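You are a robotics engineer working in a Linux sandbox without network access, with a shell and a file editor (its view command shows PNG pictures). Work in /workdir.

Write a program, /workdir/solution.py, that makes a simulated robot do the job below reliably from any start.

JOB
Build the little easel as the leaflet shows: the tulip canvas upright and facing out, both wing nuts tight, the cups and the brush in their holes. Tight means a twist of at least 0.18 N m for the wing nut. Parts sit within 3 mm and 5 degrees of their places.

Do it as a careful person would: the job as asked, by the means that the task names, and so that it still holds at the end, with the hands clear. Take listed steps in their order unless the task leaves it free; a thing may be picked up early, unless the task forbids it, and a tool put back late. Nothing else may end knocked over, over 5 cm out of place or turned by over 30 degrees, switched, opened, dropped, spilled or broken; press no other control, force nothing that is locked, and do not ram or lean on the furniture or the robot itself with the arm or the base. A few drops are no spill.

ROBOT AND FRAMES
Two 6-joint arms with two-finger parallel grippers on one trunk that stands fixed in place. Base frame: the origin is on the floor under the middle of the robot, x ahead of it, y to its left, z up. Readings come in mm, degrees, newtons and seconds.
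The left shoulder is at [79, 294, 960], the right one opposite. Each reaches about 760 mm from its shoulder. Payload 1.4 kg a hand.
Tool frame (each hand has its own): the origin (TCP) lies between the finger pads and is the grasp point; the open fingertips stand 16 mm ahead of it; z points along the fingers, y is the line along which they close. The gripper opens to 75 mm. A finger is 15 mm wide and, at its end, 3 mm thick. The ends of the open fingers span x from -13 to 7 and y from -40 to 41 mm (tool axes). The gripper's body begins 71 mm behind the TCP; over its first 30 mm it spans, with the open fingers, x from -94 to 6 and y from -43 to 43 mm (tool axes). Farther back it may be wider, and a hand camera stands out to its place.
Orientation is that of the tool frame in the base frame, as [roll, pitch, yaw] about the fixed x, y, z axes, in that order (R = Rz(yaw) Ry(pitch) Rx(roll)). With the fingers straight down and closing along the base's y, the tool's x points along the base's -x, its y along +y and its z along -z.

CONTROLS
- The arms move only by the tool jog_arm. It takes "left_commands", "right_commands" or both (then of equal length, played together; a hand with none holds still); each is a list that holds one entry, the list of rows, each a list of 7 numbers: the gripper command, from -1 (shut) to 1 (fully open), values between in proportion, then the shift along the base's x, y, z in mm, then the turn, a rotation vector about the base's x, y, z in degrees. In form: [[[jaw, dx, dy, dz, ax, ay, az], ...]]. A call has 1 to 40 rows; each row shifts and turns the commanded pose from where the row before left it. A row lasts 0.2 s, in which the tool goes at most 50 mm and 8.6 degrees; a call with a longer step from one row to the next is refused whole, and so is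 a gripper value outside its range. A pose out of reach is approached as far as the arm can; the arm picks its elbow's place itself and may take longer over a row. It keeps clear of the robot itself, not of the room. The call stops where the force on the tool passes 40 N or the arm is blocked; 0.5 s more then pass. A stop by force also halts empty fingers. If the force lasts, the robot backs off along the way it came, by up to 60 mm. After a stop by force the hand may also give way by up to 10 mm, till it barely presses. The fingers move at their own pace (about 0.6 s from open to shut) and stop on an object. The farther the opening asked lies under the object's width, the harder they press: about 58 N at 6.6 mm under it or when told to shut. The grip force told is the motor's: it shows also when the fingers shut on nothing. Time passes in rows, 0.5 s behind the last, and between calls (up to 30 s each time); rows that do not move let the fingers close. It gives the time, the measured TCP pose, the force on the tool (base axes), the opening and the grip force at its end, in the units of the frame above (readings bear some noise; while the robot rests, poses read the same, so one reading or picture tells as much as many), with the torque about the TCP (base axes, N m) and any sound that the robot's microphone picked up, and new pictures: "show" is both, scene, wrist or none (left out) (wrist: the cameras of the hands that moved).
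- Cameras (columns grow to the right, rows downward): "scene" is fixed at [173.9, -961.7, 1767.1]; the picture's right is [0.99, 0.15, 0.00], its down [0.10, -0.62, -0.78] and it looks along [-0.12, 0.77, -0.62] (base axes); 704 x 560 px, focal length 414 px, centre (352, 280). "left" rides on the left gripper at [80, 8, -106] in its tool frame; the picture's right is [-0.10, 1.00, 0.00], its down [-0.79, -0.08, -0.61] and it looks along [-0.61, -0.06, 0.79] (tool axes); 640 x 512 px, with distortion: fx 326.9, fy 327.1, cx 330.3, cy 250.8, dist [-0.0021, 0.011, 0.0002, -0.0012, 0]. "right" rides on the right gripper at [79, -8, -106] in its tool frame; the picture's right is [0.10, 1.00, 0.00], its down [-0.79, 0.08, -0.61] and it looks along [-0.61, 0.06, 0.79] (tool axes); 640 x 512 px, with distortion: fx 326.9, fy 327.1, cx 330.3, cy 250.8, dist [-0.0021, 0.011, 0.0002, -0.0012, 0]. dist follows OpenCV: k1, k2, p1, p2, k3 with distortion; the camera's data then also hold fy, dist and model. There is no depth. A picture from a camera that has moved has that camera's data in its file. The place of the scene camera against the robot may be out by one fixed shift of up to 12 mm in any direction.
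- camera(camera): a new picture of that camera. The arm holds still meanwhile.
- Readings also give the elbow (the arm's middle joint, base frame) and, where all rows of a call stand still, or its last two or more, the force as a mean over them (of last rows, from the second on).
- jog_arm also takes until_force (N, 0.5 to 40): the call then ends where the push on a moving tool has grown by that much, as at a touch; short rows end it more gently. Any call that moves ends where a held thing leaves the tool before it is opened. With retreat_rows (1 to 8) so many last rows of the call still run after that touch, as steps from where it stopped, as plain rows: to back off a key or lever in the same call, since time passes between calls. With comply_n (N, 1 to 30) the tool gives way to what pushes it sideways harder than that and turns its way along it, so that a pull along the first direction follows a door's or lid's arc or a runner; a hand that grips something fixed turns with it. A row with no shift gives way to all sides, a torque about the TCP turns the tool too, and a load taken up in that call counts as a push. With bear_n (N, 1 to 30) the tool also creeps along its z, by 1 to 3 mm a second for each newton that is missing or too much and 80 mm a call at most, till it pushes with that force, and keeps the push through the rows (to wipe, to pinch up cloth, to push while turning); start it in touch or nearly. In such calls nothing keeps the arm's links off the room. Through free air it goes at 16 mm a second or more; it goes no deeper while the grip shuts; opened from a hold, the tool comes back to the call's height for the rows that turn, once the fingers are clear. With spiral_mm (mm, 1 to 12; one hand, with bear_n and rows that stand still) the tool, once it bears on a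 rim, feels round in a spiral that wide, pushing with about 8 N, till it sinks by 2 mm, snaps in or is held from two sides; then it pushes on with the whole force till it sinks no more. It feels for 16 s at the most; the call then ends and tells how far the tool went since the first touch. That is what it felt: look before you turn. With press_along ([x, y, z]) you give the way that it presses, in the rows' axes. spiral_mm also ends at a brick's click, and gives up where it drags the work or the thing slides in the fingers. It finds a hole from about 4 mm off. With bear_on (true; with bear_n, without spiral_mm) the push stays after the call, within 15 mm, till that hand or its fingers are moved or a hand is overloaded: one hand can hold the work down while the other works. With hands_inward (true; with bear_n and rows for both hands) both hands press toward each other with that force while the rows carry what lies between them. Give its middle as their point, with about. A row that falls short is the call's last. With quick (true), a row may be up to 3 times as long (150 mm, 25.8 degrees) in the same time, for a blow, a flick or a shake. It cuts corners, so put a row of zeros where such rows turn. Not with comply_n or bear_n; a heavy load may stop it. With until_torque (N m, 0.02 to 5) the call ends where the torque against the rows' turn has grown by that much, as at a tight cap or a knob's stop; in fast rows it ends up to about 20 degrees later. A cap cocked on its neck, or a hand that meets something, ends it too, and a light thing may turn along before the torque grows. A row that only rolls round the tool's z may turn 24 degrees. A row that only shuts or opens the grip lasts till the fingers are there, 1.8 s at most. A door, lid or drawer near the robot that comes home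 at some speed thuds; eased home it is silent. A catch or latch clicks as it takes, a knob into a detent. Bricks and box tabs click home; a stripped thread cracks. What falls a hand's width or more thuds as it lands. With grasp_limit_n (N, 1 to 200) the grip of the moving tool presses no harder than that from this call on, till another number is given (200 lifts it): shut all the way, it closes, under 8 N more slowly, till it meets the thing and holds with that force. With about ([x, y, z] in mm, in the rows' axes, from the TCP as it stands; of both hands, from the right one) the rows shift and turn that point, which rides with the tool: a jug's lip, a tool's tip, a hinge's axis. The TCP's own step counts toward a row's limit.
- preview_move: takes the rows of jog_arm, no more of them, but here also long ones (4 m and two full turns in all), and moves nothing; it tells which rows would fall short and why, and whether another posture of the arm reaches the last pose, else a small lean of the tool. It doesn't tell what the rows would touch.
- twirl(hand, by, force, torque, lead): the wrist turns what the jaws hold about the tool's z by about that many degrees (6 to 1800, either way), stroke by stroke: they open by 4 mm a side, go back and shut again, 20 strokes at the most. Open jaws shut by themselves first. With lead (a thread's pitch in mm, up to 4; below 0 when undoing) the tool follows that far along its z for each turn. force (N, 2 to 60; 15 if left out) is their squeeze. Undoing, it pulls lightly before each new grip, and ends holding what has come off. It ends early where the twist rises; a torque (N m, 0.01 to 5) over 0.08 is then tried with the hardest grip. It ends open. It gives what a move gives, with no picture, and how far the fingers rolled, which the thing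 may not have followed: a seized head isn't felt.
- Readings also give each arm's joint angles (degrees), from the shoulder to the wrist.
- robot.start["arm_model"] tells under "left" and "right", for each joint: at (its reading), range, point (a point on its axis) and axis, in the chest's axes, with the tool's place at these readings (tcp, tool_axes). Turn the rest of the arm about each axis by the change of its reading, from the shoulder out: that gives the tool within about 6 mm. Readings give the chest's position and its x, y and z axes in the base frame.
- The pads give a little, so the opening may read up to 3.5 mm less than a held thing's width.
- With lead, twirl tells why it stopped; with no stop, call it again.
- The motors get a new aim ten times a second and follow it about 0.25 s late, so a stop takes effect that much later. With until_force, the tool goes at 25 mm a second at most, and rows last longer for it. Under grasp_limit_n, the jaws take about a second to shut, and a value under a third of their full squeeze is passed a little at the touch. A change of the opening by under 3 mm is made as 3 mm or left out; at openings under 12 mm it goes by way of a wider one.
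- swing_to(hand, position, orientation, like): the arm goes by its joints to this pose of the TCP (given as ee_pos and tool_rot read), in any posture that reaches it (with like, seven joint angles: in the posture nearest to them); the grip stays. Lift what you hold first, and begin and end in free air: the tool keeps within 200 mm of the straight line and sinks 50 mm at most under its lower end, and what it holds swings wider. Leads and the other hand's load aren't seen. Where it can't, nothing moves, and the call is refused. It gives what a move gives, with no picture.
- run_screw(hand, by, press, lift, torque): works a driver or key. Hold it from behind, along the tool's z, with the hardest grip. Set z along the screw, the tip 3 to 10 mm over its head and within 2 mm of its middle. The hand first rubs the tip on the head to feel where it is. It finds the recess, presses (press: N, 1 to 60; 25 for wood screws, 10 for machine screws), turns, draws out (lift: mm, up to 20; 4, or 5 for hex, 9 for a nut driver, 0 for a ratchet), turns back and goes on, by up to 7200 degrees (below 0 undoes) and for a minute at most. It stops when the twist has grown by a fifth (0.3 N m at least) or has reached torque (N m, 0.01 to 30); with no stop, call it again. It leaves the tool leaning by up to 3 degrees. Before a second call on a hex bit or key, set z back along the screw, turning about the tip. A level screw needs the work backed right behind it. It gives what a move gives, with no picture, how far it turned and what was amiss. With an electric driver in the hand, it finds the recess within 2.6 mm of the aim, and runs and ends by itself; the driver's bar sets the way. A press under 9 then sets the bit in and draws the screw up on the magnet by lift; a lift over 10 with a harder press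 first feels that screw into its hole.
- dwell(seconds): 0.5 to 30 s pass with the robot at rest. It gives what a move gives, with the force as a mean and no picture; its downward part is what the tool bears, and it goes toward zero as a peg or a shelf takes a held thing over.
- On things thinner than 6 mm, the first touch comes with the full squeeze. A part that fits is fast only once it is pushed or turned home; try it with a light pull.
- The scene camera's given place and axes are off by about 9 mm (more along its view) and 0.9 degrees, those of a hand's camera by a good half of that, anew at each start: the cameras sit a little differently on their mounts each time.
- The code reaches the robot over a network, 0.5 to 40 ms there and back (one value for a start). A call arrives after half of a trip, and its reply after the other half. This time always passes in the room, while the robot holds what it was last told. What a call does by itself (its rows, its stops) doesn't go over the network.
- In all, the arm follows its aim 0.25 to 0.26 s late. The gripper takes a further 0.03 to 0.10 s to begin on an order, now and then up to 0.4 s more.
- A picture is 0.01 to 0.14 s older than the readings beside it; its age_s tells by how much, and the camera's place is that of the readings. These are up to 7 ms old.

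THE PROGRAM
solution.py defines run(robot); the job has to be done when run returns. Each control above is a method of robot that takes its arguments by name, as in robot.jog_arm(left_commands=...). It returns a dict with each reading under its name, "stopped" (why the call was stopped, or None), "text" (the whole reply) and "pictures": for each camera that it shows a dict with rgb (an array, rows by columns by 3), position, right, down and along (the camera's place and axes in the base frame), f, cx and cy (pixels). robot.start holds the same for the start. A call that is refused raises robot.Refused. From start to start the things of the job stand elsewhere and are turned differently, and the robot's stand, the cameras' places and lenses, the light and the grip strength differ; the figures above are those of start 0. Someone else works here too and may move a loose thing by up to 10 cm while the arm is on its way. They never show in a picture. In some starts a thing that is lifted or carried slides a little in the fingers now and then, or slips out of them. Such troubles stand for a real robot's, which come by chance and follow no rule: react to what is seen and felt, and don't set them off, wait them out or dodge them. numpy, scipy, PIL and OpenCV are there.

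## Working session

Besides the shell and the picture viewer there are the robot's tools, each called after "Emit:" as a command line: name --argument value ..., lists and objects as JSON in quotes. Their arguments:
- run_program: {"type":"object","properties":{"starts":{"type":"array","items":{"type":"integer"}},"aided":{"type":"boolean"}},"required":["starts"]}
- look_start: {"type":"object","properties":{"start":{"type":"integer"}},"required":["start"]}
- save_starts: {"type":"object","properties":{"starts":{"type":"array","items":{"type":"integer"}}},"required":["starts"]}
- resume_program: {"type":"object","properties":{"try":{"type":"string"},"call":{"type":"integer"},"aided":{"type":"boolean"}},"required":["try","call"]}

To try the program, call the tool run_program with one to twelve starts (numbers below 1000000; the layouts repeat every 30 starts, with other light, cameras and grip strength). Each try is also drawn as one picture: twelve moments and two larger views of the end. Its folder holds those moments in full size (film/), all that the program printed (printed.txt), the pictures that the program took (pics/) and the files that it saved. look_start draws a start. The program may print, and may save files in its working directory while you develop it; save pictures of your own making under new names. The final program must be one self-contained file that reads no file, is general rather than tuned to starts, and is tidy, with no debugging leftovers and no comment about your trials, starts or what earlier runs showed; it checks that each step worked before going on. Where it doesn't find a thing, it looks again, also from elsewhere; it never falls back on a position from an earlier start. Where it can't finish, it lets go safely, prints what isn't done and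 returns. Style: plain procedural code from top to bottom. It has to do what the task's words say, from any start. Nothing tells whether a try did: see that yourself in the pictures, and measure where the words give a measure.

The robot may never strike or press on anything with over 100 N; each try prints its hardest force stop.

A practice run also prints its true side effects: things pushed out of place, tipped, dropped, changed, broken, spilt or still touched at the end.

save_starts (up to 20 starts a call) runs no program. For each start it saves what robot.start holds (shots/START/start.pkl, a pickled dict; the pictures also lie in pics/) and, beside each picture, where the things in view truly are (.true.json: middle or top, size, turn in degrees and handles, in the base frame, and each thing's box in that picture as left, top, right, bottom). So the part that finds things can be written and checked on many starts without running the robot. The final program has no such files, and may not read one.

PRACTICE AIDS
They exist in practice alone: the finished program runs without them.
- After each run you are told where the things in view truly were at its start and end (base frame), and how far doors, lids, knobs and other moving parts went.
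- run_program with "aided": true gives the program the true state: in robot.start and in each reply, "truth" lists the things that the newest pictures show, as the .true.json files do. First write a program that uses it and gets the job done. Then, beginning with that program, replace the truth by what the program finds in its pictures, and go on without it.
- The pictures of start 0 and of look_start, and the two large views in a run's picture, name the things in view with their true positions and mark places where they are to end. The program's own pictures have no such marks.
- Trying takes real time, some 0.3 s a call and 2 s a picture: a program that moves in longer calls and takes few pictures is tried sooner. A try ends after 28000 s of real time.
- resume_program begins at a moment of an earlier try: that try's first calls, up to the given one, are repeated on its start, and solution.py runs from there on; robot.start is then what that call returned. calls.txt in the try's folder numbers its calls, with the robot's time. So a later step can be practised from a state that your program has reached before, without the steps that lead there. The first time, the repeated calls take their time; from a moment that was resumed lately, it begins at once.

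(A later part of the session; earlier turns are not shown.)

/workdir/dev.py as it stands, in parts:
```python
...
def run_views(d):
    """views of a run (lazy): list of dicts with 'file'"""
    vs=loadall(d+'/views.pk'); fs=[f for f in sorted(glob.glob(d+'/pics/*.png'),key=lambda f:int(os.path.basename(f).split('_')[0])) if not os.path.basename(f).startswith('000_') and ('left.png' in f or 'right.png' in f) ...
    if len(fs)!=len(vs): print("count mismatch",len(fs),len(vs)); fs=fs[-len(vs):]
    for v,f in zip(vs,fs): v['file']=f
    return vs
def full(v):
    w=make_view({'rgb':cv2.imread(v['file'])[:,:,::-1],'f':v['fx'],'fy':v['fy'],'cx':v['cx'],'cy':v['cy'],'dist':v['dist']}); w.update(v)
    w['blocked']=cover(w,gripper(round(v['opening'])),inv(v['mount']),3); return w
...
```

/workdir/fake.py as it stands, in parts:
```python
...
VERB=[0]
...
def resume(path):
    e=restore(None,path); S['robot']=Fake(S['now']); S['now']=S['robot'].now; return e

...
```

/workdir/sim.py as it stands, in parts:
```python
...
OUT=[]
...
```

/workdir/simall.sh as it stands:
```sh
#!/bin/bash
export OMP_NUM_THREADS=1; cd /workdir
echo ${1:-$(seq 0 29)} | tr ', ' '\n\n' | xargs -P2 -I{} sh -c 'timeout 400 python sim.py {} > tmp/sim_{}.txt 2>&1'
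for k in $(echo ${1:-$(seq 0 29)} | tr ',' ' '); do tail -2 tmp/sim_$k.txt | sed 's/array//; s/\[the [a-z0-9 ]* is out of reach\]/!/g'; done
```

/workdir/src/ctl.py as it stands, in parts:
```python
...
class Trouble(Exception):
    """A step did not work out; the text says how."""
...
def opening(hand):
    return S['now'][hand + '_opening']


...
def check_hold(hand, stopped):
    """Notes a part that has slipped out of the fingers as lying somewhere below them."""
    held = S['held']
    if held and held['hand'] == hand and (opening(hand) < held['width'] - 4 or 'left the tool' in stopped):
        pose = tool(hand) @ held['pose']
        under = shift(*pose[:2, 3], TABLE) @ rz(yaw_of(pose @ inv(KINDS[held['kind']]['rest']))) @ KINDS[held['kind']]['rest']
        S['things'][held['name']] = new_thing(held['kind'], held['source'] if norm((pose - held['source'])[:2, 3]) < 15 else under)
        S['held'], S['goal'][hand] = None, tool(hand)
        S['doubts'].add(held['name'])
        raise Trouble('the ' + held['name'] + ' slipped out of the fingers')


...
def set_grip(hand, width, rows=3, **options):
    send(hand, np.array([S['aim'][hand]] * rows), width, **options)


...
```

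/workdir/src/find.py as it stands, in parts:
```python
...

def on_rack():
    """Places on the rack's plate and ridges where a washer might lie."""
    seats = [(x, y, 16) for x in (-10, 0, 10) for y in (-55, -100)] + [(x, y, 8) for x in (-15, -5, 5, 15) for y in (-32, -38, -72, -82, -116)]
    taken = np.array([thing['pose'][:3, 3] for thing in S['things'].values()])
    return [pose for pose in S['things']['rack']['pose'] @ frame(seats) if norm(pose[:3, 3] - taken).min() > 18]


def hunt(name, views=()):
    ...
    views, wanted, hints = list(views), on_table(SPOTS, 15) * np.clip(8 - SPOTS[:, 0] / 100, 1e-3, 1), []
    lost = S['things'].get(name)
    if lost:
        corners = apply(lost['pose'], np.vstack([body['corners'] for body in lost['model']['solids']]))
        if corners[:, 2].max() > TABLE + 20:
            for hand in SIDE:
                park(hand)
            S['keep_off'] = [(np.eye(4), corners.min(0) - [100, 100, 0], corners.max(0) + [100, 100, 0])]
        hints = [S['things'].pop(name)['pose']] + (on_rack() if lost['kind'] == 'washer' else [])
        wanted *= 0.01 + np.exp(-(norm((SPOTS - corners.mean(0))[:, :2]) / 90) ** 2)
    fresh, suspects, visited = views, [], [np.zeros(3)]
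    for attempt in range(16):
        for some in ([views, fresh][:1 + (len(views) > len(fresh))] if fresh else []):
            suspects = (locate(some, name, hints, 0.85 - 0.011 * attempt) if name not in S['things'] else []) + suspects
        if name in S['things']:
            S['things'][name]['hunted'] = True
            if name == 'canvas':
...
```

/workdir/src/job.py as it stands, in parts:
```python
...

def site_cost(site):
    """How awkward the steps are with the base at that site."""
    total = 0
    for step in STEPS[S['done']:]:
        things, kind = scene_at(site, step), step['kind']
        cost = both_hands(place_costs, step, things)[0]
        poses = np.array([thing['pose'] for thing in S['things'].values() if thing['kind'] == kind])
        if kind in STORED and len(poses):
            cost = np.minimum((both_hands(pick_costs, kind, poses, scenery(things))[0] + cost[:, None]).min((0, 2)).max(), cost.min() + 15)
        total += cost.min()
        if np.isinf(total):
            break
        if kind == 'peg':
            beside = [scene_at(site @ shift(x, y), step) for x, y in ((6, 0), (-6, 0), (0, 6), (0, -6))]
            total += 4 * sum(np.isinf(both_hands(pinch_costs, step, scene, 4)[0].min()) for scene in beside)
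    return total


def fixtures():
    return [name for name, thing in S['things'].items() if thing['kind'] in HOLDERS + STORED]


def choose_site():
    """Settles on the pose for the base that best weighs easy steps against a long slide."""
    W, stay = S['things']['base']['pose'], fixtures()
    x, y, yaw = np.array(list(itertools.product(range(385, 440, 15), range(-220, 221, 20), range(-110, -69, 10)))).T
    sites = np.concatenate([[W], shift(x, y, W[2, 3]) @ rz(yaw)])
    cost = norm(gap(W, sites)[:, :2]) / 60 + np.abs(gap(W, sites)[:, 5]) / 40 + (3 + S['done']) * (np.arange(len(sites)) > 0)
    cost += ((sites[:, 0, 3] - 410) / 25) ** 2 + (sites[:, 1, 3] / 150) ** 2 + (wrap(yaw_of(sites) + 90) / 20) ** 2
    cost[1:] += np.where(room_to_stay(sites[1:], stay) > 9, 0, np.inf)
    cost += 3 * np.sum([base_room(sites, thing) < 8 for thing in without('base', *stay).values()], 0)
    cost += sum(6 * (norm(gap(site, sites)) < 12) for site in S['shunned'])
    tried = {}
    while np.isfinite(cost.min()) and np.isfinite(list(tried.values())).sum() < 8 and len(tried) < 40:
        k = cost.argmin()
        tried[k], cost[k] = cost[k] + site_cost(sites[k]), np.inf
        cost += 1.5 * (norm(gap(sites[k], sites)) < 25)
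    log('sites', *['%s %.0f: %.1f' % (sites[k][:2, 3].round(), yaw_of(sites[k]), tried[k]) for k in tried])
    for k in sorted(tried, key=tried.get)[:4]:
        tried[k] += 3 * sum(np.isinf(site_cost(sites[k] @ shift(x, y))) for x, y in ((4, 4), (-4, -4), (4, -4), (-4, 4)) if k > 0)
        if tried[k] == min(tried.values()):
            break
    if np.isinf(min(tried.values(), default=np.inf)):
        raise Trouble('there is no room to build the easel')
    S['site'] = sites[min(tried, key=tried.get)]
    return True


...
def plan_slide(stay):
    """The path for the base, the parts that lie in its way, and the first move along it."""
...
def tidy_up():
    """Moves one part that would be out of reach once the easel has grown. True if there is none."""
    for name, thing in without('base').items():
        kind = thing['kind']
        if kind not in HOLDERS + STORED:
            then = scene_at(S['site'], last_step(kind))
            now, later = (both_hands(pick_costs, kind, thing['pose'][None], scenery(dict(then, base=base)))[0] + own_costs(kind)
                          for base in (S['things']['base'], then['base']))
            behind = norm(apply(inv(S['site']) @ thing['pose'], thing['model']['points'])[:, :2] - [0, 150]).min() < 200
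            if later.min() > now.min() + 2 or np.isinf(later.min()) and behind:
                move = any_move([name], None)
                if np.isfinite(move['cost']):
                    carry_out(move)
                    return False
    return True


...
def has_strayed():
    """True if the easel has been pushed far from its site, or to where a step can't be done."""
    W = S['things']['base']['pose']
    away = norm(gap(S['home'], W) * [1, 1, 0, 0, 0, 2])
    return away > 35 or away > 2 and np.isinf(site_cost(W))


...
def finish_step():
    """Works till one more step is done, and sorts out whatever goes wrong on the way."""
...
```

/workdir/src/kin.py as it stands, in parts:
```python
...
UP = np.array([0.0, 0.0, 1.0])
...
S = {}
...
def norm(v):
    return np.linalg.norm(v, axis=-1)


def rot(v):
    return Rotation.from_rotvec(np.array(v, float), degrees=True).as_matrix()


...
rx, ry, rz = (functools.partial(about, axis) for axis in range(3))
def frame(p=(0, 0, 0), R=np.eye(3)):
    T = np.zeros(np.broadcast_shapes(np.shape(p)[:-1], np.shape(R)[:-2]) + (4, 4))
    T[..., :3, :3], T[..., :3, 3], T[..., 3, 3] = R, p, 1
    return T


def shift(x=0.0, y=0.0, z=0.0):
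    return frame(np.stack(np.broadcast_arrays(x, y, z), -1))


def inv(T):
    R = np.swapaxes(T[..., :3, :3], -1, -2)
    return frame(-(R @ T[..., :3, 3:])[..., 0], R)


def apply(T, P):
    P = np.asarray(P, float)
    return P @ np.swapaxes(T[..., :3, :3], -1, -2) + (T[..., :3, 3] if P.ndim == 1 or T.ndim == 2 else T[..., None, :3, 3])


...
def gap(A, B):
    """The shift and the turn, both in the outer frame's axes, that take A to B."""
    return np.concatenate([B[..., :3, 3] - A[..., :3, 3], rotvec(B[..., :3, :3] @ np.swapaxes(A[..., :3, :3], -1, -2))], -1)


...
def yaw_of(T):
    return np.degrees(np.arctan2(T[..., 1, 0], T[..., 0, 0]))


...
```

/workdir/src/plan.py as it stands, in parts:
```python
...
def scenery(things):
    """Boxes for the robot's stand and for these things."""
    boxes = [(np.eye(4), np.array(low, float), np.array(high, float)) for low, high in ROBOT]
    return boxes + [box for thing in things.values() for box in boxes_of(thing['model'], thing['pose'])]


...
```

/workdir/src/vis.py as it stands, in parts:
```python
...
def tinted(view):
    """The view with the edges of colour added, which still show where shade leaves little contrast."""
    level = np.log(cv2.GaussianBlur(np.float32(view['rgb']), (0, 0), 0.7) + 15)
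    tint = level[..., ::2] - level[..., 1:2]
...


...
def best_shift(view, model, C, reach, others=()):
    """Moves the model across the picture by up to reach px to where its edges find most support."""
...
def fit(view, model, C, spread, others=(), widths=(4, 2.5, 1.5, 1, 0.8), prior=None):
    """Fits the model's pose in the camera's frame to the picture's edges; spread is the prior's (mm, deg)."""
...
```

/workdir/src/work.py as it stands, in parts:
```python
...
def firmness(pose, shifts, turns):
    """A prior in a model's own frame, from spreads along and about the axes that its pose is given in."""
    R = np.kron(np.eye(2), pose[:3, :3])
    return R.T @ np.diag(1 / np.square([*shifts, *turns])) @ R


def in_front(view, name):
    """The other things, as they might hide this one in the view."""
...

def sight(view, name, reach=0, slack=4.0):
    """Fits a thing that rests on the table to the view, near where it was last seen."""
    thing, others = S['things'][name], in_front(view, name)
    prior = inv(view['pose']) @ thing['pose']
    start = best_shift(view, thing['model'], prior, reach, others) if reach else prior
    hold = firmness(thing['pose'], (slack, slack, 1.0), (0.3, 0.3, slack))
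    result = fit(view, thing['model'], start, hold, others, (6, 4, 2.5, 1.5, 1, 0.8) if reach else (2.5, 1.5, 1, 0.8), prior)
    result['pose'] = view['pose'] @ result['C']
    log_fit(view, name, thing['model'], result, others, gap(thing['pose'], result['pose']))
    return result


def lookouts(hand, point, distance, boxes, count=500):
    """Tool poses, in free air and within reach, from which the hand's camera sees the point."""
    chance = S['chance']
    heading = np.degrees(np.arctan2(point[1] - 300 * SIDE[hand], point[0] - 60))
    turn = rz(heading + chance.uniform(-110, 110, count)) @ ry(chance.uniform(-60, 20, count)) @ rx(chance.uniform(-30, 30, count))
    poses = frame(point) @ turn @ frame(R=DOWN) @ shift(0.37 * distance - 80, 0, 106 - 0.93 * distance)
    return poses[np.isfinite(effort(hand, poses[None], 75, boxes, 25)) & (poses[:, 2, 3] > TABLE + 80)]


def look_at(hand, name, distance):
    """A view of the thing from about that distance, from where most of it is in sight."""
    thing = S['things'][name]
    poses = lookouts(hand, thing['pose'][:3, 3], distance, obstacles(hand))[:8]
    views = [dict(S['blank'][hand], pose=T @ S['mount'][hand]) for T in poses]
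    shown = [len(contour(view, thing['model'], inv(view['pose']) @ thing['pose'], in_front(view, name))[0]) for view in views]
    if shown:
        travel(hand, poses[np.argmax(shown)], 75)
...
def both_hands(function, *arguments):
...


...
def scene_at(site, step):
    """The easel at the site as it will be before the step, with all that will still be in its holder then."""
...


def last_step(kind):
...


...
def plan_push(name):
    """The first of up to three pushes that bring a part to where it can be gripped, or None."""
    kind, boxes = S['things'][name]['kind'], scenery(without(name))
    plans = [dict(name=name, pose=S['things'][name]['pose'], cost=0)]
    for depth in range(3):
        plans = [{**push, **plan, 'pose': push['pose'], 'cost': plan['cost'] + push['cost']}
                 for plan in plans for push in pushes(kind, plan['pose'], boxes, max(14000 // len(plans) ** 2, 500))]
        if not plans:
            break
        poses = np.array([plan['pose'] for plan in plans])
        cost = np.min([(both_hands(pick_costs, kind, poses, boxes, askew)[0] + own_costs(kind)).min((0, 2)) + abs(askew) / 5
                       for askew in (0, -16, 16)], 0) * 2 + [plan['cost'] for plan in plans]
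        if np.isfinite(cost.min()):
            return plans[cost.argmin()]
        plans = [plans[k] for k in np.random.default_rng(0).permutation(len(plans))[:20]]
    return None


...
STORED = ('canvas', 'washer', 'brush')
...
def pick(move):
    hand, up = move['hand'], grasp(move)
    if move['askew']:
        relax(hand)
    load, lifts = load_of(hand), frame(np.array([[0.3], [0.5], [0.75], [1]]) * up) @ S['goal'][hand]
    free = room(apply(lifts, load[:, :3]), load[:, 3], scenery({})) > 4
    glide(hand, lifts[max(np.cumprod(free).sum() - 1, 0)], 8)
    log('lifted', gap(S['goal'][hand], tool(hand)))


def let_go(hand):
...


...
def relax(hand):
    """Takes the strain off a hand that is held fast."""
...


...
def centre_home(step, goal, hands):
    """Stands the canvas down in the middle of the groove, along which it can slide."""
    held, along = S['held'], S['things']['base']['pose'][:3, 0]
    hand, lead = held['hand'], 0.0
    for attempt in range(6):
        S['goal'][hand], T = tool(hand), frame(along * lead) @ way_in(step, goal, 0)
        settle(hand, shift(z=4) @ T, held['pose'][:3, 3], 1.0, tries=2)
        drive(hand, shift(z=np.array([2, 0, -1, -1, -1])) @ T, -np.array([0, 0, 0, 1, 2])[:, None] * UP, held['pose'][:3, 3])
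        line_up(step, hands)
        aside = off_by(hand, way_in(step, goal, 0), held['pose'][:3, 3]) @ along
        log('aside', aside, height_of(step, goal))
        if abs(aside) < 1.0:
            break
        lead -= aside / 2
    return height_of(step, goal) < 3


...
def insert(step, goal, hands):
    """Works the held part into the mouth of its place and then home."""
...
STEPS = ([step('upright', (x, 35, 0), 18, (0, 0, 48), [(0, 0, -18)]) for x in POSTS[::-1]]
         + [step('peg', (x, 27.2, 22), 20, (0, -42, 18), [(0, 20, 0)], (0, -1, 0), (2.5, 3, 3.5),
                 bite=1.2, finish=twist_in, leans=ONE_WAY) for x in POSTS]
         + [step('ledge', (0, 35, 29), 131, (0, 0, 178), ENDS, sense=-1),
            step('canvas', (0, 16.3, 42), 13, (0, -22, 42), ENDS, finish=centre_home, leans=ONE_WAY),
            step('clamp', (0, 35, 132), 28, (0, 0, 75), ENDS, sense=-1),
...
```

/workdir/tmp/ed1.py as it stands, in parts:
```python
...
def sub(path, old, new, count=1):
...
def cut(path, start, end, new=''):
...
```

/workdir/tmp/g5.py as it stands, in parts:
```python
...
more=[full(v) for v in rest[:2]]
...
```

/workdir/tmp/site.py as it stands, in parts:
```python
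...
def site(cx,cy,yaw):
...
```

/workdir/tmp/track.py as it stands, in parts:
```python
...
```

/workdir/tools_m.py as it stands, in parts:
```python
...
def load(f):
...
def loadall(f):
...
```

```bash
cd /workdir && export OMP_NUM_THREADS=1; cp -r src src_bak7; cat fake.py | head -50; cat tmp/ed1.py; ls runs/046_start155/state_* | tr '\n' ' '; grep -E "^\[[0-9]+\] (sites|TROUBLE|slide plan|things)" runs/046_start155/log.txt | cut -c1-400 | head -8
```

```text
# offline kinematic stand-in, for planner tests
import sys,os,glob,time,pickle,json
os.chdir('/workdir')
FILES=['kin','vis','models','parts','devlog','ctl','plan','find','work','job']
for f in FILES:
    if os.path.exists(f'src/{f}.py'): exec(compile(open(f'src/{f}.py').read(),f'src/{f}.py','exec'))
from tools_m import *
VERB=[0]
def log(*a):
    if VERB[0]: print(*[round(float(x),2) if isinstance(x,(float,np.floating)) else x for x in a])
def log_call(*a): D['n']+=1
def log_fit(*a): pass
def log_truth(*a): pass
def checkpoint(**k): pass
class Fake:
    class Refused(Exception): pass
    def __init__(s,now): s.now=dict(now,stopped=None,text=''); s.start=s.now; s.width=0
    def jog_arm(s,**kw):
        s.now=dict(s.now)
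        for h in SIDE:
            if h+'_commands' not in kw: continue
            T=S['aim'][h].copy()
            for r in kw[h+'_commands'][0]:
                assert norm(np.array(r[1:4]))<=50 and norm(np.array(r[4:]))<=8.6,r
                T=frame(T[:3,3]+r[1:4],rot(r[4:])@T[:3,:3]); s.now['time']+=.2
            s.now[h+'_ee_pos']=T[:3,3].tolist(); s.now[h+'_tool_rot']=Rotation.from_matrix(T[:3,:3]).as_euler('xyz',degrees=True).tolist()
            s.now[h+'_opening']=max((r[0]+1)*37.5,s.width if r[0]==-1 else 0); s.now['time']+=.5
        return s.now
def look(hand):
    D['v']+=1; q=angles(hand); return dict(S['blank'][hand],hand=hand,q=q,opening=opening(hand),pose=camera_pose(hand,q),n=0)
def sight(view,name,*a,**k):
    S['robot'].width=KINDS[S['things'][name]['kind']]['grips'][0]['width']-.7; return dict(support=1,count=200,pose=S['things'][name]['pose'])
def tinted(v): return v
def sight_held(view,*a,**k): return dict(support=1,count=200,pose=S['held']['pose'])
def line_up(step,hands): D['v']+=len(hands); return 2
def resume(path):
    e=restore(None,path); S['robot']=Fake(S['now']); S['now']=S['robot'].now; return e

TRUE={'easel base':('base',(0,0,-13)),'easel upright':('upright',(0,0,82.5)),'ledge peg':('peg',(0,-1,0)),'canvas ledge':('ledge',(0,-10.25,13)),'tulip canvas':('canvas',(0,0,45)),
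'canvas clamp':('clamp',(0,-14.6,6)),'easel crossbar':('crossbar',(0,0,6)),'washer':('washer',(0,0,1)),'wing nut':('nut',(0,0,8)),'dipper cup':('cup',(0,0,21)),'red paintbrush':('brush',(0,0,65))}
def things_from_truth(tr):
    out={}
    for t in tr:
        if t['name'] not in TRUE: continue
        kind,c=TRUE[t['name']]; P=shift(*t['centre'])@rz(t['yaw'])@(ry(90) if kind=='upright' else np.eye(4))@inv(frame(c))
        name=kind if kind not in('upright','peg','washer','nut','cup') else kind+(' 2' if kind+' 1' in out else ' 1')
        out[name]=dict(kind=kind,model=KINDS[kind]['model'],pose=P)
    b,c=out['brush']['pose'][:3,3],out['canvas']['pose'][:3,3]
    out['rack']=dict(kind='rack',model=RACK,pose=shift(b[0],b[1],TABLE)); out['stand']=dict(kind='stand',model=STAND,pose=shift(c[0],c[1],TABLE)@rz(-90))
    out['leaflet']=dict(kind='leaflet',model=shape(10,block(-5,100,-230,230,0,80),block(40,200,-230,230,80,170),block(90,200,-230,230,170,270)),pose=shift(b[0]+105,b[1]+230,TABLE))
import re
def sub(path, old, new, count=1):
    s=open(path).read()
    assert s.count(old)>=1, (path, old[:60])
    assert count!=1 or s.count(old)==1, ('many', path, old[:60])
    open(path,'w').write(s.replace(old,new))
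def cut(path, start, end, new=''):
    s=open(path).read(); i=s.index(start); j=s.index(end,i) if end else len(s)
    open(path,'w').write(s[:i]+new+s[j:])
W,J,F,C,P='src/work.py','src/job.py','src/find.py','src/ctl.py','src/plan.py'
runs/046_start155/state_46.pk runs/046_start155/state_47.pk runs/046_start155/state_48.pk runs/046_start155/state_49.pk runs/046_start155/state_50.pk runs/046_start155/state_51.pk [46] things {'base': [423.0, 167.0, -91.0], 'leaflet': [583.0, 253.0, -82.0], 'ledge': [379.0, -214.0, 95.0], 'rack': [465.0, -32.0, -0.0], 'brush': [465.0, -32.0, -0.0], 'washer 1': [465.0, -87.0, -0.0], 'washer 2': [464.0, -132.0, -0.0], 'clamp': [400.0, 415.0, -89.0], 'upright 1': [297.0, 348.0, 91.0], 'upright 2': [178.0, 337.0, 90.0], 'crossbar': [249.0, -237.0, 166.0], 'stand': [477.0, 408.0
[46] sites [423. 167.] -91: inf [415. 140.] -80: inf [400. 180.] -90: inf [385. 160.] -90: inf [400. 140.] -110: inf [415. 160.] -100: inf [430. 180.] -90: inf [415. 200.] -70: inf [400. 180.] -100: inf [385. 200.] -100: inf [385. 120.] -110: inf [415. 140.] -70: inf [385. 160.] -100: inf [430. 160.] -70: inf [400. 180.] -80: inf [385. 100.] -110: inf [430. 180.] -100: inf [415. 160.] -110: inf [4
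[46] TROUBLE the base cannot be slid to a place within reach 
[47] TROUBLE the base cannot be slid to a place within reach 
[48] TROUBLE the base cannot be slid to a place within reach 
[49] TROUBLE the base cannot be slid to a place within reach 
[50] TROUBLE the base cannot be slid to a place within reach 
[51] TROUBLE the base cannot be slid to a place within reach 
```

```bash
cd /workdir && export OMP_NUM_THREADS=1; cat > tmp/e47.py <<'E'
exec(open('tmp/ed1.py').read())
cut(J,'def site_cost(site):','def fixtures():','''def step_cost(site, step):
    """How awkward the step is with the base at that site."""
    things, kind = scene_at(site, step), step['kind']
    cost = both_hands(place_costs, step, things)[0]
    poses = np.array([thing['pose'] for thing in S['things'].values() if thing['kind'] == kind])
    if kind in STORED and len(poses):
        return min((both_hands(pick_costs, kind, poses, scenery(things))[0] + cost[:, None]).min((0, 2)).max(), cost.min() + 15)
    if kind == 'peg' and np.isfinite(cost.min()):
        beside = [scene_at(site @ shift(x, y), step) for x, y in ((6, 0), (-6, 0), (0, 6), (0, -6))]
        cost += 4 * sum(np.isinf(both_hands(pinch_costs, step, scene, 4)[0].min()) for scene in beside)
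    return cost.min()


def site_cost(site):
    """How awkward the remaining steps are with the base at that site; for the second peg it may be slid once more."""
    total, steps = 0, sorted(STEPS[S['done']:], key=lambda step: step['kind'] != 'peg')
    for step in steps:
        total += min(step_cost(site, step), 40 if step is last_step('peg') and step is not STEPS[S['done']] else np.inf)
        if np.isinf(total):
            break
    return total


''')
sub(J,"itertools.product(range(385, 440, 15), range(-220, 221, 20), range(-110, -69, 10))","itertools.product((385, 392, 400, 415, 430), range(-220, 221, 10), range(-110, -69, 5))")
sub(J,"cost += sum(6 * (norm(gap(site, sites)) < 12) for site in S['shunned'])","cost += sum(9 * np.exp(-norm(gap(site, sites)) / 20) for site in S['shunned'])")
sub(J,"np.isfinite(list(tried.values())).sum() < 8 and len(tried) < 40:","np.isfinite(list(tried.values())).sum() < 8 - len(tried) / 30:")
sub(J,"""    if not plans:
        raise Trouble('the base cannot""","""    if not plans:
        S.update(shunned=S['shunned'] + [S['site']], prepared=0)
        raise Trouble('the base cannot""")
sub(J,"""    away = norm(gap(S['home'], W) * [1, 1, 0, 0, 0, 2])
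    return away > 35 or away > 2 and np.isinf(site_cost(W))""","""    return norm(gap(S['home'], W) * [1, 1, 0, 0, 0, 2]) > 35 or np.isinf(site_cost(W))""")
sub(J,"""            behind = norm(apply(inv(S['site']) @ thing['pose'], thing['model']['points'])[:, :2] - [0, 150]).min() < 200
            if later.min() > now.min() + 2 or np.isinf(later.min()) and behind:""","""            in_line = np.abs(apply(inv(S['site']) @ thing['pose'], thing['model']['points'])[:, 0]).min() < 220
            if later.min() > now.min() + 2 or np.isinf(later.min()) and in_line:""")
sub(J,"""    relax(hand)
    held = let_go(hand)
    S['things'][held['name']] = dict(new_thing""","""    if step['kind'] == 'canvas':
        set_grip(hand, opening(hand) + 8)
    relax(hand)
    held = let_go(hand)
    S['things'][held['name']] = dict(new_thing""")
sub(W,"        if abs(aside) < 1.0:","        if abs(aside) < 0.65 + 0.15 * attempt:")
E
python tmp/e47.py; cat > tmp/t170.py <<'E'
import sys
exec(open('/workdir/sim.py').read().split("if __name__")[0])
resume('runs/046_start155/state_46.pk'); t0=time.time(); VERB[0]=1
def log(*a):
    if a[0]=='sites': print(len(a)-1,[x for x in a[1:] if 'inf' not in x])
    else: print(*a)
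choose_site(); print(time.time()-t0,S['site'][:2,3],yaw_of(S['site']))
t0=time.time(); print(site_cost(S['site']),time.time()-t0, [round(step_cost(S['site'],s),1) for s in STEPS])
print(plan_slide(fixtures())[1])
E
python tmp/t170.py
```

```text
20 ['[400. 150.] -90: 84.0', '[415. 150.] -70: 78.4', '[415. 190.] -70: 79.2', '[385. 100.] -110: 81.3', '[415. 140.] -70: 80.0', '[392. 150.] -90: 83.4', '[430. 180.] -70: 81.1', '[415. 200.] -70: 81.3']
19.072907209396362 [415. 150.] -70.0
72.51929009027009 1.626584768295288 [np.float64(0.8), np.float64(0.8), np.float64(4.9), np.float64(inf), np.float64(3.5), np.float64(2.4), np.float64(0.8), np.float64(0.8), np.float64(5.6), np.float64(6.0), np.float64(1.4), np.float64(1.4), np.float64(1.8), np.float64(1.6), np.float64(0.7)]
slide plan 6.875329339528665 [423.15 167.23 419.2  158.88 415.   150.  ] ['peg 1'] [('left', 31, np.float64(2.4))]
['peg 1']
```

```bash
cd /workdir && export OMP_NUM_THREADS=1; cat > tmp/e48.py <<'E'
exec(open('tmp/ed1.py').read())
sub(J,"np.isfinite(list(tried.values())).sum() < 8 - len(tried) / 30:","sum(total < 68 for total in tried.values()) < 8 - len(tried) / 15:")
E
python tmp/e48.py; cat > tmp/t171.py <<'E'
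import sys
exec(open('/workdir/sim.py').read().split("if __name__")[0])
resume(sys.argv[1]); t0=time.time()
log0=log
def log(*a):
    if a[0]=='sites': print(round(time.time()-t0),S['done'],len(a)-1,sorted([x for x in a[1:] if 'inf' not in x],key=lambda s:float(s.split(':')[1]))[:6],flush=True)
    else: log0(*a)
try:
    while S['done']<len(STEPS): finish_step()
except Trouble as e: OUT.append('FAILED %s'%e)
print(S['site'][:2,3].round(),round(float(yaw_of(S['site']))),' '.join(OUT),'%.0fs'%(time.time()-t0))
E
(timeout 560 python tmp/t171.py runs/046_start155/state_46.pk > tmp/o1.txt 2>&1 &) ; timeout 560 python sim.py 10 2>&1 | tail -3; sleep 45; cat tmp/o1.txt
```

```text
10 (array([384.,  80.]), -90) mv(peg 1 r 11) slide mv(nut 2 l 10 DRAG[ 12. -21.]) uprL2 uprL4 mv(clamp l 13) pegR7 pinch4/inf mv(peg 2 l 12) pegL7 pinchinf/4 mv(ledge r 9) ledR4 canL2 claL2 mv(crossbar r 7) croR2 wasR6 wasR8 nutL4 wrench1/inf nutL7 wrench1/1 cupR3 cupR3 bruR1 199s
52 0 75 ['[385. 150.] -90: 56.1', '[392. 110.] -110: 57.7', '[392. 120.] -110: 65.5', '[415. 150.] -70: 78.4', '[415. 190.] -70: 79.2', '[415. 140.] -70: 80.0']
[391. 109.] -110 [the base cannot be slid to a place within reach] slide mv(upright 2 l 7 DRAG[ 77. -11.]) uprL2 mv(upright 2 l 8) uprL2 mv(peg 1 l 11) pegL6 pinch4/inf mv(peg 2 r 17) pegL8 pinchinf/4 mv(ledge r 8) ledR4 canL2 claL2 mv(crossbar r 7) croL2 wasL5 wasL6 nutL3 wrench1/inf nutL4 wrench1/1 cupR3 cupL4 bruR1 164s
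```

```bash
cd /workdir && export OMP_NUM_THREADS=1; grep -nE "fit brush|=== (FIT|MOVE) brush|TROUBLE|locate" runs/046_start178/log.txt | tail -22 | cut -c1-130 | head -12; grep -E "fit canvas|=== (FIT|MOVE) canvas|TROUBLE" runs/046_start167/log.txt | cut -c1-130 | head -14; python tmp/track.py 046_start178 brush 0 2000 2 | head; sed -n 1,60p dev.py | cut -c1-200
```

```text
1894:[973]   fit brush n 47 sup 0.72 [-0.36  0.63 -0.03  0.    0.   -0.18]
1895:[973]   fit brush n 79 sup 0.47 [-8.79 14.4  -0.35 -0.03 -0.03  3.76]
1896:[973]   fit brush n 79 sup 0.47 [-0.75  1.27 -0.06 -0.01 -0.01  0.4 ]
1897:[973] locate brush [0.76 0.55] [0.72 0.46] [0.69 0.46] [0.67 0.53]
1898:[973] === MOVE brush left inf 0.0 None
1899:[973] TROUBLE the brush is out of reach 
1900:[974] === MOVE brush left inf 0.0 None
1901:[974] TROUBLE the brush is out of reach 
1902:[974] === MOVE brush left inf 0.0 None
1903:[974] TROUBLE the brush is out of reach 
1904:[974] === MOVE brush left inf 0.0 None
1905:[974] TROUBLE the brush is out of reach 
[230] TROUBLE the left arm was stopped on its way 
[529] === FIT canvas left 2.66
[532]   fit canvas n 59 sup 0.33 [-2.32 -1.49  0.41  0.   -0.02 -1.31]
[532] TROUBLE the canvas is not where it was 
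[536]   fit canvas n 160 sup 0.33 [-5.86  5.17 -0.58  0.25 -0.06 -6.24]
[536]   fit canvas n 166 sup 0.51 [-7.77  0.68  0.55  0.28 -0.4   6.53]
[536]   fit canvas n 168 sup 0.38 [-5.33  2.2   0.37  0.27 -0.15  0.15]
[536]   fit canvas n 168 sup 0.37 [-0.1  -0.06  0.54  0.26 -0.17 -0.01]
[536]   fit canvas n 168 sup 0.38 [-5.33  2.2   0.37  0.27 -0.15  0.15]
[536]   fit canvas n 168 sup 0.37 [-0.1  -0.06  0.54  0.26 -0.17 -0.01]
[536]   fit canvas n 159 sup 0.27 [-6.99 13.58  0.01 -0.03 -0.06  5.22]
[536]   fit canvas n 168 sup 0.37 [-0.27  8.41  0.31  0.22 -0.16 -0.12]
[536]   fit canvas n 159 sup 0.27 [-6.99 13.58  0.01 -0.03 -0.06  5.22]
[536]   fit canvas n 168 sup 0.37 [-0.27  8.41  0.31  0.22 -0.16 -0.12]
4 red paintbrush [202.9  64.1  43.    0. ]
59 red paintbrush [184.3  74.8  43.    0. ]
77 red paintbrush [192.6  84.4  43.    0. ]
324 red paintbrush [196.5  87.4  43.    5. ]
import sys,os,glob
os.chdir('/workdir')
for f in ('kin','vis','models','parts','ctl','plan','find'):
    if os.path.exists(f'src/{f}.py'): exec(compile(open(f'src/{f}.py').read(),f'src/{f}.py','exec'))
from tools_m import *
np.set_printoptions(precision=2,suppress=True,linewidth=180)
def campose(p): return frame(p['position'],Rotation.from_matrix(np.array([p['right'],p['down'],p['along']]).T).as_matrix())
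def draw(view,items,scale=3,crop=None,pad=15,flip=True):
    im=view['rgb'][:,:,::-1].astype(np.uint8); uvs=[]
    for model,C,*o in items:
        pts,_,_=contour(view,model,C,*o); uvs.append(project(view,apply(C,pts)))
    if crop is None:
        a=np.vstack(uvs); crop=(max(0,int(a[:,0].min()-pad)),max(0,int(a[:,1].min()-pad)),int(a[:,0].max()+pad),int(a[:,1].max()+pad))
    im=im[crop[1]:crop[3],crop[0]:crop[2]]
    if scale>50: scale=scale/max(im.shape[:2])
    im=cv2.resize(im,None,fx=scale,fy=scale,interpolation=cv2.INTER_CUBIC)
    for k,uv in enumerate(uvs):
        for u,v in (uv-crop[:2]+0.5)*scale-0.5: cv2.circle(im,(int(u*8),int(v*8)),8,((255,255,0),(255,0,255),(0,255,0),(0,0,255))[k%4],-1,cv2.LINE_AA,3)
    return np.ascontiguousarray(im[::-1,::-1]) if flip else im
def rectify(view,C,x0,x1,y0,y1,z,s=6,grid=10):
    g=np.stack(np.meshgrid(x0+(np.arange((x1-x0)*s))/s,y1-np.arange((y1-y0)*s)/s,[z]),-1)[:,:,0]
    im=sample(view['rgb'],project(view,apply(C,g)))[:,:,::-1].astype(np.uint8).copy(); ov=im.copy()
    for x in range(int(np.ceil(x0/grid))*grid,x1,grid):
        cv2.line(ov,((x-x0)*s,0),((x-x0)*s,9999),(255,255,255),1); cv2.putText(im,str(x),((x-x0)*s+1,10),0,0.35,(255,255,0),1)
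    for y in range(int(np.ceil(y0/grid))*grid,y1,grid):
        cv2.line(ov,(0,(y1-y)*s),(9999,(y1-y)*s),(255,255,255),1); cv2.putText(im,str(y),(0,(y1-y)*s-1),0,0.35,(255,255,0),1)
    return cv2.addWeighted(im,0.75,ov,0.25,0)
import json
def run_views(d):
    """views of a run (lazy): list of dicts with 'file'"""
    vs=loadall(d+'/views.pk'); fs=[f for f in sorted(glob.glob(d+'/pics/*.png'),key=lambda f:int(os.path.basename(f).split('_')[0])) if not os.path.basename(f).startswith('000_') and ('left.png' in f 
    if len(fs)!=len(vs): print("count mismatch",len(fs),len(vs)); fs=fs[-len(vs):]
    for v,f in zip(vs,fs): v['file']=f
    return vs
def full(v):
    w=make_view({'rgb':cv2.imread(v['file'])[:,:,::-1],'f':v['fx'],'fy':v['fy'],'cx':v['cx'],'cy':v['cy'],'dist':v['dist']}); w.update(v)
    w['blocked']=cover(w,gripper(round(v['opening'])),inv(v['mount']),3); return w
def rd(r,h): return frame(r[h+'_ee_pos'],Rotation.from_euler('xyz',r[h+'_tool_rot'],degrees=True).as_matrix())
def log(*a): pass
def truth_pose(t):
    c=np.array(t['centre'],float); n=t['name']; T=shift(*c)@rz(t['yaw'])
    return T
def calibrated(d,verbose=False):
    """survey views of a run, calibrated against the base (found by truth)"""
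    vs=[full(v) for v in run_views(d)]
    S.clear(); S.update(sights=[],errors={h:ARM_USUAL.copy() for h in SIDE},mount={})
    for v in vs: S['mount'][v['hand']]=v['mount']
    tr={}
    for v in vs:
        for t in v['truth'] or []: tr[(t['name'],tuple(t['centre']))]=t
    b=[t for t in tr.values() if t['name']=='easel base'][0]
    S['marks']=[truth_pose(b)@shift(z=13)]
    vs=[v for v in vs if v['opening']>70]
    for rnd in range(2):
        S['sights']=[]
        for v in vs:
            v['pose']=camera_pose(v['hand'],v['q']); C=inv(v['pose'])@S['marks'][0]
            if rnd==0: C=best_shift(v,BASE,C,45)
            r=fit(v,BASE,C,[30,30,30,8,8,8],widths=(8,6,4,2.5,1.5,1,.8))
            if verbose: print(v['n'],r['count'],round(r['support'],2))
```

```bash
cd /workdir && export OMP_NUM_THREADS=1; cat > tmp/e49.py <<'E'
exec(open('tmp/ed1.py').read())
cut(W,'def sight(view, name','def lookouts(','''def sight(view, name, reach=0, slack=4.0):
    """Fits a thing that rests on the table to the view, near where it was last seen.

    The brush and the canvas may lean in their holders; they then count as standing straight where the fingers would take them.
    """
    thing, others = S['things'][name], in_front(view, name)

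    def fitted(pose, tilt):
        prior = inv(view['pose']) @ pose
        start = best_shift(view, thing['model'], prior, reach, others) if reach else prior
        hold = firmness(pose, (slack, slack, 1.0), (tilt, tilt, slack))
        result = fit(view, thing['model'], start, hold, others, (6, 4, 2.5, 1.5, 1, 0.8) if reach else (2.5, 1.5, 1, 0.8), prior)
        return dict(result, pose=view['pose'] @ result['C'])

    result = fitted(thing['pose'], 0.3)
    if result['support'] < 0.75 and thing['kind'] in LEANS and thing['pose'][2, 2] > 0.9:
        best = max((fitted(thing['pose'] @ shift(z=z) @ frame(R=rot(lean)) @ shift(z=-z), 2) for lean in LEANS[name] for z in (0, 62)),
                   key=lambda r: r['support'])
        if best['support'] > max(result['support'] + 0.12, 0.7):
            result = dict(best, pose=frame(apply(best['pose'], 62 * UP) - 62 * UP) @ rz(yaw_of(best['pose'])))
    log_fit(view, name, thing['model'], result, others, gap(thing['pose'], result['pose']))
    return result


LEANS = {'brush': apply(rz(np.arange(0, 360, 60)), (4.5, 0, 0)), 'canvas': np.outer((-10, -5, 5, 10), (1, 0, 0))}


''')
sub(F,'''def on_rack():
    """Places on the rack's plate and ridges where a washer might lie."""
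    seats = [(x, y, 16) for x in (-10, 0, 10) for y in (-55, -100)] + [(x, y, 8) for x in (-15, -5, 5, 15) for y in (-32, -38, -72, -82, -116)]
''','''def on_rack(kind):
    """The free places on the rack where a washer might lie or the brush might stand."""
    seats = [(x, y, 16) for x in (-10, 0, 10) for y in (-55, -100)] + [(x, y, 8) for x in (-15, -5, 5, 15) for y in (-32, -38, -72, -82, -116)]
    if kind == 'brush':
        return [S['things']['rack']['pose'] @ shift(z=4)]
''')
sub(F,"(on_rack() if lost['kind'] == 'washer' else [])","(on_rack(lost['kind']) if lost['kind'] in ('washer', 'brush') else [])")
E
python tmp/e49.py; cat > tmp/t172.py <<'E'
import sys
sys.path.insert(0,'/workdir')
from dev import *
for f in ('work','job'): exec(compile(open(f'src/{f}.py').read(),f'src/{f}.py','exec'))
import pickle,time
def log_fit(*a): pass
d='runs/'+sys.argv[1]; name=sys.argv[2]; n0=int(sys.argv[3]); ns=list(map(int,sys.argv[4].split(',')))
s,now,_=pickle.load(open(f'{d}/state_{n0}.pk','rb')); S.update(s); S['now']=now
for v in run_views(d):
    if v['n'] in ns:
        v=tinted(full(v)); t0=time.time(); r=sight(v,name,21)
        print(v['n'],r['count'],round(r['support'],2),gap(S['things'][name]['pose'],r['pose']),'lean',gap(S['things'][name]['pose'],v['pose']@r['C'])[3:],round(time.time()-t0,2),[(t['centre'],t['tilt']) for t in v['truth'] if name in t['name'] and 'ledge' not in t['name'] and 'clamp' not in t['name']],S['things'][name]['pose'][:3,3])
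E
grep -E "=== FIT brush|fit brush" runs/046_start178/log.txt | grep -A2 "=== FIT" | cut -c1-100| head -4; ls runs/046_start178/state_9* | tr '\n' ' '; python tmp/t172.py 046_start167 canvas 529 532,536,540
```

```text
[966] === FIT brush right 0.87
[969]   fit brush n 52 sup 0.33 [ 3.82 -0.46  0.03  0.06  0.14 -0.  ]
[973]   fit brush n 13 sup 1.0 [ 3.36 -1.19 -0.    0.01  0.   -0.01]
runs/046_start178/state_912.pk runs/046_start178/state_92.pk runs/046_start178/state_924.pk runs/046_start178/state_938.pk runs/046_start178/state_939.pk runs/046_start178/state_951.pk runs/046_start178/state_965.pk runs/046_start178/state_966.pk runs/046_start178/state_969.pk runs/046_start178/state_970.pk runs/046_start178/state_973.pk runs/046_start178/state_974.pk 532 84 0.91 [-9.53  3.45 -2.78  0.    0.   -0.21] lean [  1.21 -12.26  -0.35] 0.25 [([467.0, 66.0, 790.0], 12)] [476.4   58.99 745.  ]
536 68 0.85 [-8.87  4.48 -0.41  0.    0.    1.04] lean [ 0.75 -7.3   1.  ] 0.23 [([467.0, 66.0, 790.0], 12)] [476.4   58.99 745.  ]
```

```bash
cd /workdir && export OMP_NUM_THREADS=1; python tmp/t172.py 046_start178 brush 966 969,971,972,973; python - <<'E'
import sys; sys.path.insert(0,'/workdir')
from dev import *
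s,now,_=pickle.load(open('runs/046_start167/state_529.pk','rb')); print(yaw_of(s['things']['canvas']['pose']))
E
```

```text
969 52 0.92 [4.47 0.85 0.41 0.   0.   0.72] lean [5.07 2.26 0.62] 0.27 [([467.0, -84.0, 809.0], 5)] [464.41 -81.19 744.  ]
973 0 0.0 [-0.  0.  0.  0. -0. -0.] lean [ 0. -0. -0.] 0.06 [([467.0, -84.0, 809.0], 5)] [464.41 -81.19 744.  ]
-90.02296533204824
```

```bash
cd /workdir && export OMP_NUM_THREADS=1; sed -i 's/for z in (0, 62))/for z in (0, 70))/; s/apply(best\[.pose.\], 62 \* UP) - 62 \* UP/apply(best['"'"'pose'"'"'], 70 * UP) - 70 * UP/' src/work.py; grep -n "70 \* UP\|(0, 70)" src/work.py | cut -c1-160; sed -i 's/timeout 400/timeout 700/' simall.sh; ./simall.sh 17,28,11,23,27,8,20,0,29,26,18,22,5,4 > tmp/simall_out.txt 2>&1; cat tmp/simall_out.txt
```

```text
94:        best = max((fitted(thing['pose'] @ shift(z=z) @ frame(R=rot(lean)) @ shift(z=-z), 2) for lean in LEANS[name] for z in (0, 70)),
97:            result = dict(best, pose=frame(apply(best['pose'], 70 * UP) - 70 * UP) @ rz(yaw_of(best['pose'])))
Still running in the background as job /tmp/bash_jobs.1000/54fed2606d03 (pid 4021).
```

```bash
cd /workdir && grep -h "TROUBLE" runs/04[3-6]_start*/log.txt | sed 's/^\[[0-9]*\] TROUBLE //; s/ [12] / /' | cut -c1-60 | sort | uniq -c | sort -rn | head -50; ls -d runs/04[3-6]_start* | wc -l; grep -H "slipped out" runs/04[3-6]_start*/log.txt | sed 's/runs\///; s/\/log.txt//; s/TROUBLE the //; s/ slipped out of the fingers//' | tr '\n' ';'
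```

```text
     12 the left arm was stopped on its way 
     11 the cup was not found 
     10 there is no room to press the peg home 
     10 the peg is out of reach 
     10 the peg is not where it was 
     10 the ledge is out of reach 
     10 the base cannot be slid to a place within reach 
      9 the washer is out of reach 
      9 the brush is out of reach 
      8 the right arm was stopped on its way 
      5 the right hand was held up 
      5 the nut is out of reach 
      5 the fingers missed the base 
      5 the cup is not where it was 
      4 the peg would not go home 
      4 the ledge slipped out of the fingers 
      4 the fingers missed the washer 
      4 the fingers missed the nut 
      4 the cup did not go in 
      4 the base is not where it was 
      3 the upright is not where it was 
      3 the nut is not where it was 
      3 the base slipped out of the fingers 
      2 the washer slipped out of the fingers 
      2 the left hand was held up 
      2 the easel is not where it was 
      2 the clamp slipped out of the fingers 
      2 the canvas is not where it was 
      1 the washer is not where it was 
      1 the washer did not go in 
      1 the peg did not stay in its place 
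      1 the ledge is not where it was 
      1 the fingers missed the peg 
      1 the easel has been moved 
      1 the cup slipped out of the fingers 
      1 the cup has slid in the fingers 
      1 the crossbar is not where it was 
      1 the clamp is not where it was 
      1 the brush is not where it was 
      1 the brush did not go in 
31
045_start120:[306] ledge ;045_start120:[954] cup 2 ;045_start129:[195] clamp ;045_start133:[556] washer 2 ;045_start141:[55] base ;045_start144:[117] base ;045_start147:[697] washer 1 ;046_start158:[141] base ;046_start160:[319] ledge ;046_start176:[413] clamp ;046_start178:[254] ledge ;046_start178:[268] ledge ;
```

```bash
cd /workdir && export OMP_NUM_THREADS=1; cat > tmp/t173.py <<'E'
import sys; sys.path.insert(0,'/workdir')
from dev import *
for a in sys.argv[1:]:
    d,n=a.split(':'); n=int(n)
    print('==',a)
    for c in loadall('runs/'+d+'/calls.pk'):
        if n-3<=c['n']<=n:
            h=c['hand']; r=c['now']; print(c['n'],h,c['rows'],'z',round(r[h+'_ee_pos'][2]),'op',r[h+'_opening'],r[h+'_gripper_force'],(r['stopped'] or '')[:70],[l[:80] for l in r['text'].split('\n') if 'sound' in l.lower() or 'hear' in l.lower()])
E
python tmp/t173.py 046_start178:254 046_start178:268 046_start176:413 046_start160:319 045_start120:306 045_start120:954 045_start129:195 045_start133:556 045_start147:697
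```

```text
== 046_start178:254
251 right 2 z 770 op 50.5 55.8  []
252 right 6 z 811 op 50.5 56.1  []
253 right 19 z 852 op 0.0 36.9 stopped in row 8 (right hand): the held thing left the tool; the comma []
== 046_start178:268
265 right 2 z 769 op 50.5 56.0  []
266 right 6 z 810 op 50.5 56.4  []
267 right 17 z 829 op 0.0 37.0 stopped in row 15 (right hand): the held thing left the tool; the comm []
== 046_start176:413
410 left 2 z 753 op 55.5 59.4  []
411 left 6 z 792 op 56.6 0.0  []
412 left 28 z 797 op 0.0 45.3 stopped in row 1 (left hand): the held thing left the tool; the comman []
== 046_start160:319
316 right 1 z 765 op 67.0 0.0  []
317 right 2 z 765 op 50.6 59.9  []
318 right 6 z 803 op 0.0 22.1 stopped in row 6 (right hand): the held thing left the tool; the comma []
== 045_start120:306
303 right 2 z 763 op 50.4 58.1  []
304 right 6 z 804 op 50.4 58.0  []
305 right 36 z 865 op 0.0 40.0 stopped in row 4 (right hand): the held thing left the tool; the comma []
== 045_start120:954
951 left 2 z 788 op 32.1 8.6  []
952 left 6 z 826 op 32.1 9.0  []
953 left 40 z 943 op 7.5 0.0 stopped in row 8 (left hand): the held thing left the tool; the comman []
== 045_start129:195
192 left 1 z 760 op 71.9 0.0  []
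193 left 2 z 760 op 55.5 54.2  []
194 left 6 z 802 op 5.8 0.1 stopped in row 6 (left hand): the held thing left the tool; the comman []
== 045_start133:556
553 right 1 z 971 op 18.8 51.9  []
554 right 1 z 969 op 18.8 51.7  []
555 right 35 z 959 op 0.0 40.0 stopped in row 7 (right hand): the held thing left the tool; the comma ['heard: thud']
== 045_start147:697
694 left 4 z 756 op 36.1 0.0  []
695 left 2 z 756 op 17.1 58.2  []
696 left 6 z 791 op 0.0 44.5 stopped in row 6 (left hand): the held thing left the tool; the comman []
```

```bash
cd /workdir && cat tmp/simall_out.txt | cut -c1-420
```

```text
28 (([400., 201.]), -70) mv(upright 1 l 6) slide mv(upright 2 l 9 DRAG[  3. 114.]) mv(peg 1 r 8 DRAG[25. 55.]) mv(peg 1 l 16 a25) uprL2 uprL2 mv(clamp l 12) pegL6 pinch4/inf mv(peg 2 l 11) pegL5 pinchinf/4 mv(ledge l 9) ledL4 canL2 claL2 mv(crossbar r 12 a16) croL2 wasL9 mv(washer 2 r 20) wasL6 nutL2 wrench1/inf nutL3 wrench1/inf cupL2 cupL3 bruR1 253s
11 (([390.,  70.]), -90) mv(upright 2 l 8 DRAG[-12. 113.]) uprL2 uprL3 mv(clamp l 17) mv(peg 1 l 11) pegL6 pinch4/inf mv(ledge r 20) mv(peg 2 l 11) pegL6 pinchinf/5 ledR4 canL2 claL2 croR6 wasR5 wasR8 nutL3 wrench1/inf mv(nut 2 r 9) nutR2 wrench1/1 cupR3 cupR4 bruR1 133s
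23 (([390.,  19.]), -90) uprL2 mv(upright 1 l 11 a8) uprL2 pegL5 pinch4/inf mv(peg 2 l 11) pegL6 pinchinf/4 mv(ledge r 8) ledR4 canL2 claL2 croL2 wasR4 wasR7 nutL2 wrench1/2 nutL3 wrench2/1 cupR3 cupR3 bruR1 74s
27 (([391., 109.]), -110) mv(nut 2 l 6) slide uprL2 mv(upright 2 l 8) uprL3 mv(peg 1 l 10) pegL5 pinch4/inf mv(ledge r 20) mv(peg 2 l 12) pegL6 pinchinf/3 ledR4 canL2 claL4 croR3 wasL5 wasR7 nutL2 wrench1/inf nutL3 wrench1/1 cupR3 cupL3 bruR1 106s
8 (([391.,  30.]), -100) mv(upright 1 l 6) mv(cup 1 l 6) mv(peg 2 r 11) slide slide uprL2 uprL3 pegR6 pinch4/inf mv(peg 1 r 11) pegL7 pinchinf/4 ledL5 mv(canvas l 13 a3) canL2 claL2 mv(crossbar r 9 DRAG[-93.  58.]) croR2 wasR4 wasR7 nutR2 wrench1/3 nutR2 wrench1/1 cupL2 cupR3 bruR1 153s
20 (([414., -59.]), -95) mv(cup 1 l 6) mv(peg 1 r 9) slide mv(ledge r 12 DRAG[-42.   6.]) mv(ledge r 16 a-16) mv(canvas l 36 a3) mv(peg 2 l 23 a-35) mv(nut 2 r 18 a-35) mv(upright 2 l 6) uprL2 uprL4 mv(clamp l 12) pegR5 pinch3/inf mv(crossbar r 13) pegL7 pinchinf/4 ledL5 canL3 claR2 croR2 wasR4 wasR7 nutR2 wrench1/2 nutR2 wrenchinf/1 cupL2 cupR2 bruR1 94s
0 (([429.,  20.]), -85) slide mv(peg 2 r 18 a-25) uprL2 uprL1 pegR7 pinch4/inf mv(ledge r 20) mv(peg 1 l 12) pegL6 pinchinf/4 ledR4 mv(canvas l 13 a3) canL2 mv(clamp l 6) claL2 croR4 wasR5 wasR8 nutL3 wrench1/4 mv(nut 1 r 7 DRAG[-27. -32.]) mv(nut 1 r 14 a16) nutR2 wrench3/1 cupR2 cupL2 bruR1 79s
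29 (([399.,  59.]), -80) mv(nut 2 l 7) slide mv(clamp l 20 DRAG[-24.  -5.]) mv(clamp l 10 DRAG[-44.   1.]) mv(clamp l 14 a-8) mv(nut 1 r 13 a-25) uprL2 uprL2 pegL8 pinch3/inf mv(crossbar r 17) mv(peg 2 r 10) pegR5 pinchinf/3 ledR7 mv(canvas l 13 a3) canL2 claL2 croR3 wasR6 wasR8 nutL2 wrench1/inf nutR2 wrench1/1 cupR2 cupL3 bruR1 116s
26 (([ 414., -130.]), -105) mv(cup 1 l 6) mv(peg 1 r 9) mv(peg 2 r 11) mv(nut 2 r 6) slide uprL2 uprL2 pegR5 pinch4/inf pegL5 pinchinf/2 ledR6 mv(canvas l 19 a10) canR3 mv(clamp l 9) claR2 croR2 wasR4 wasR8 nutR2 wrench2/1 nutR3 wrenchinf/1 cupL2 cupR2 bruR1 155s
               ^^^^^^^^^^^^^^^^^^^
AttributeError: 'Fake' object has no attribute 'swing_to'
22 (([399., -11.]), -105) mv(upright 2 l 6) mv(cup 1 l 6) mv(peg 2 r 11) mv(nut 2 r 6) slide slide uprL2 uprL1 pegR5 pinch3/inf mv(crossbar r 13) pegR7 pinchinf/3 mv(ledge r 11) ledR6 mv(canvas l 17 a10) canL2 claL3 croR2 wasR4 wasR7 nutR2 wrench1/2 nutR2 wrench2/1 cupL2 cupR3 bruR1 175s
5 (([391., 109.]), -110) slide mv(upright 2 l 7 DRAG[ 77. -11.]) mv(nut 2 l 7) uprL2 mv(upright 2 l 8) uprL3 mv(peg 1 l 10) pegL5 pinch4/inf mv(peg 2 l 15) pegL6 pinchinf/4 mv(ledge r 8) ledR4 canL2 claL3 mv(crossbar r 7) croR2 wasL5 wasR7 nutL2 wrench1/inf nutL3 wrench1/1 cupR3 cupL4 bruR1 131s
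4 (([429.,  20.]), -90) slide mv(peg 1 l 14 a8) mv(nut 2 r 15 a35) uprL2 uprL2 pegL5 pinch3/inf mv(crossbar r 24) mv(ledge r 18) mv(peg 2 r 10) pegL5 pinchinf/3 ledR4 mv(canvas l 13 a3) canL2 claL2 croR2 wasR5 wasR8 nutL2 wrench1/4 nutR2 wrench3/1 cupR2 cupR2 bruR1 78s
```

```bash
cd /workdir && cat tmp/sim_17.txt | tail -3 | cut -c1-500; cat tmp/sim_18.txt | grep -E "^  File" | cut -c1-100
```

```text
  File "/workdir/sim.py", line 49, in <module>
  File "src/job.py", line 354, in finish_step
  File "src/job.py", line 345, in work_on
  File "src/job.py", line 234, in build
  File "src/job.py", line 166, in carry_out
  File "src/work.py", line 522, in put_down
  File "src/work.py", line 30, in travel
  File "src/ctl.py", line 54, in anchor
```

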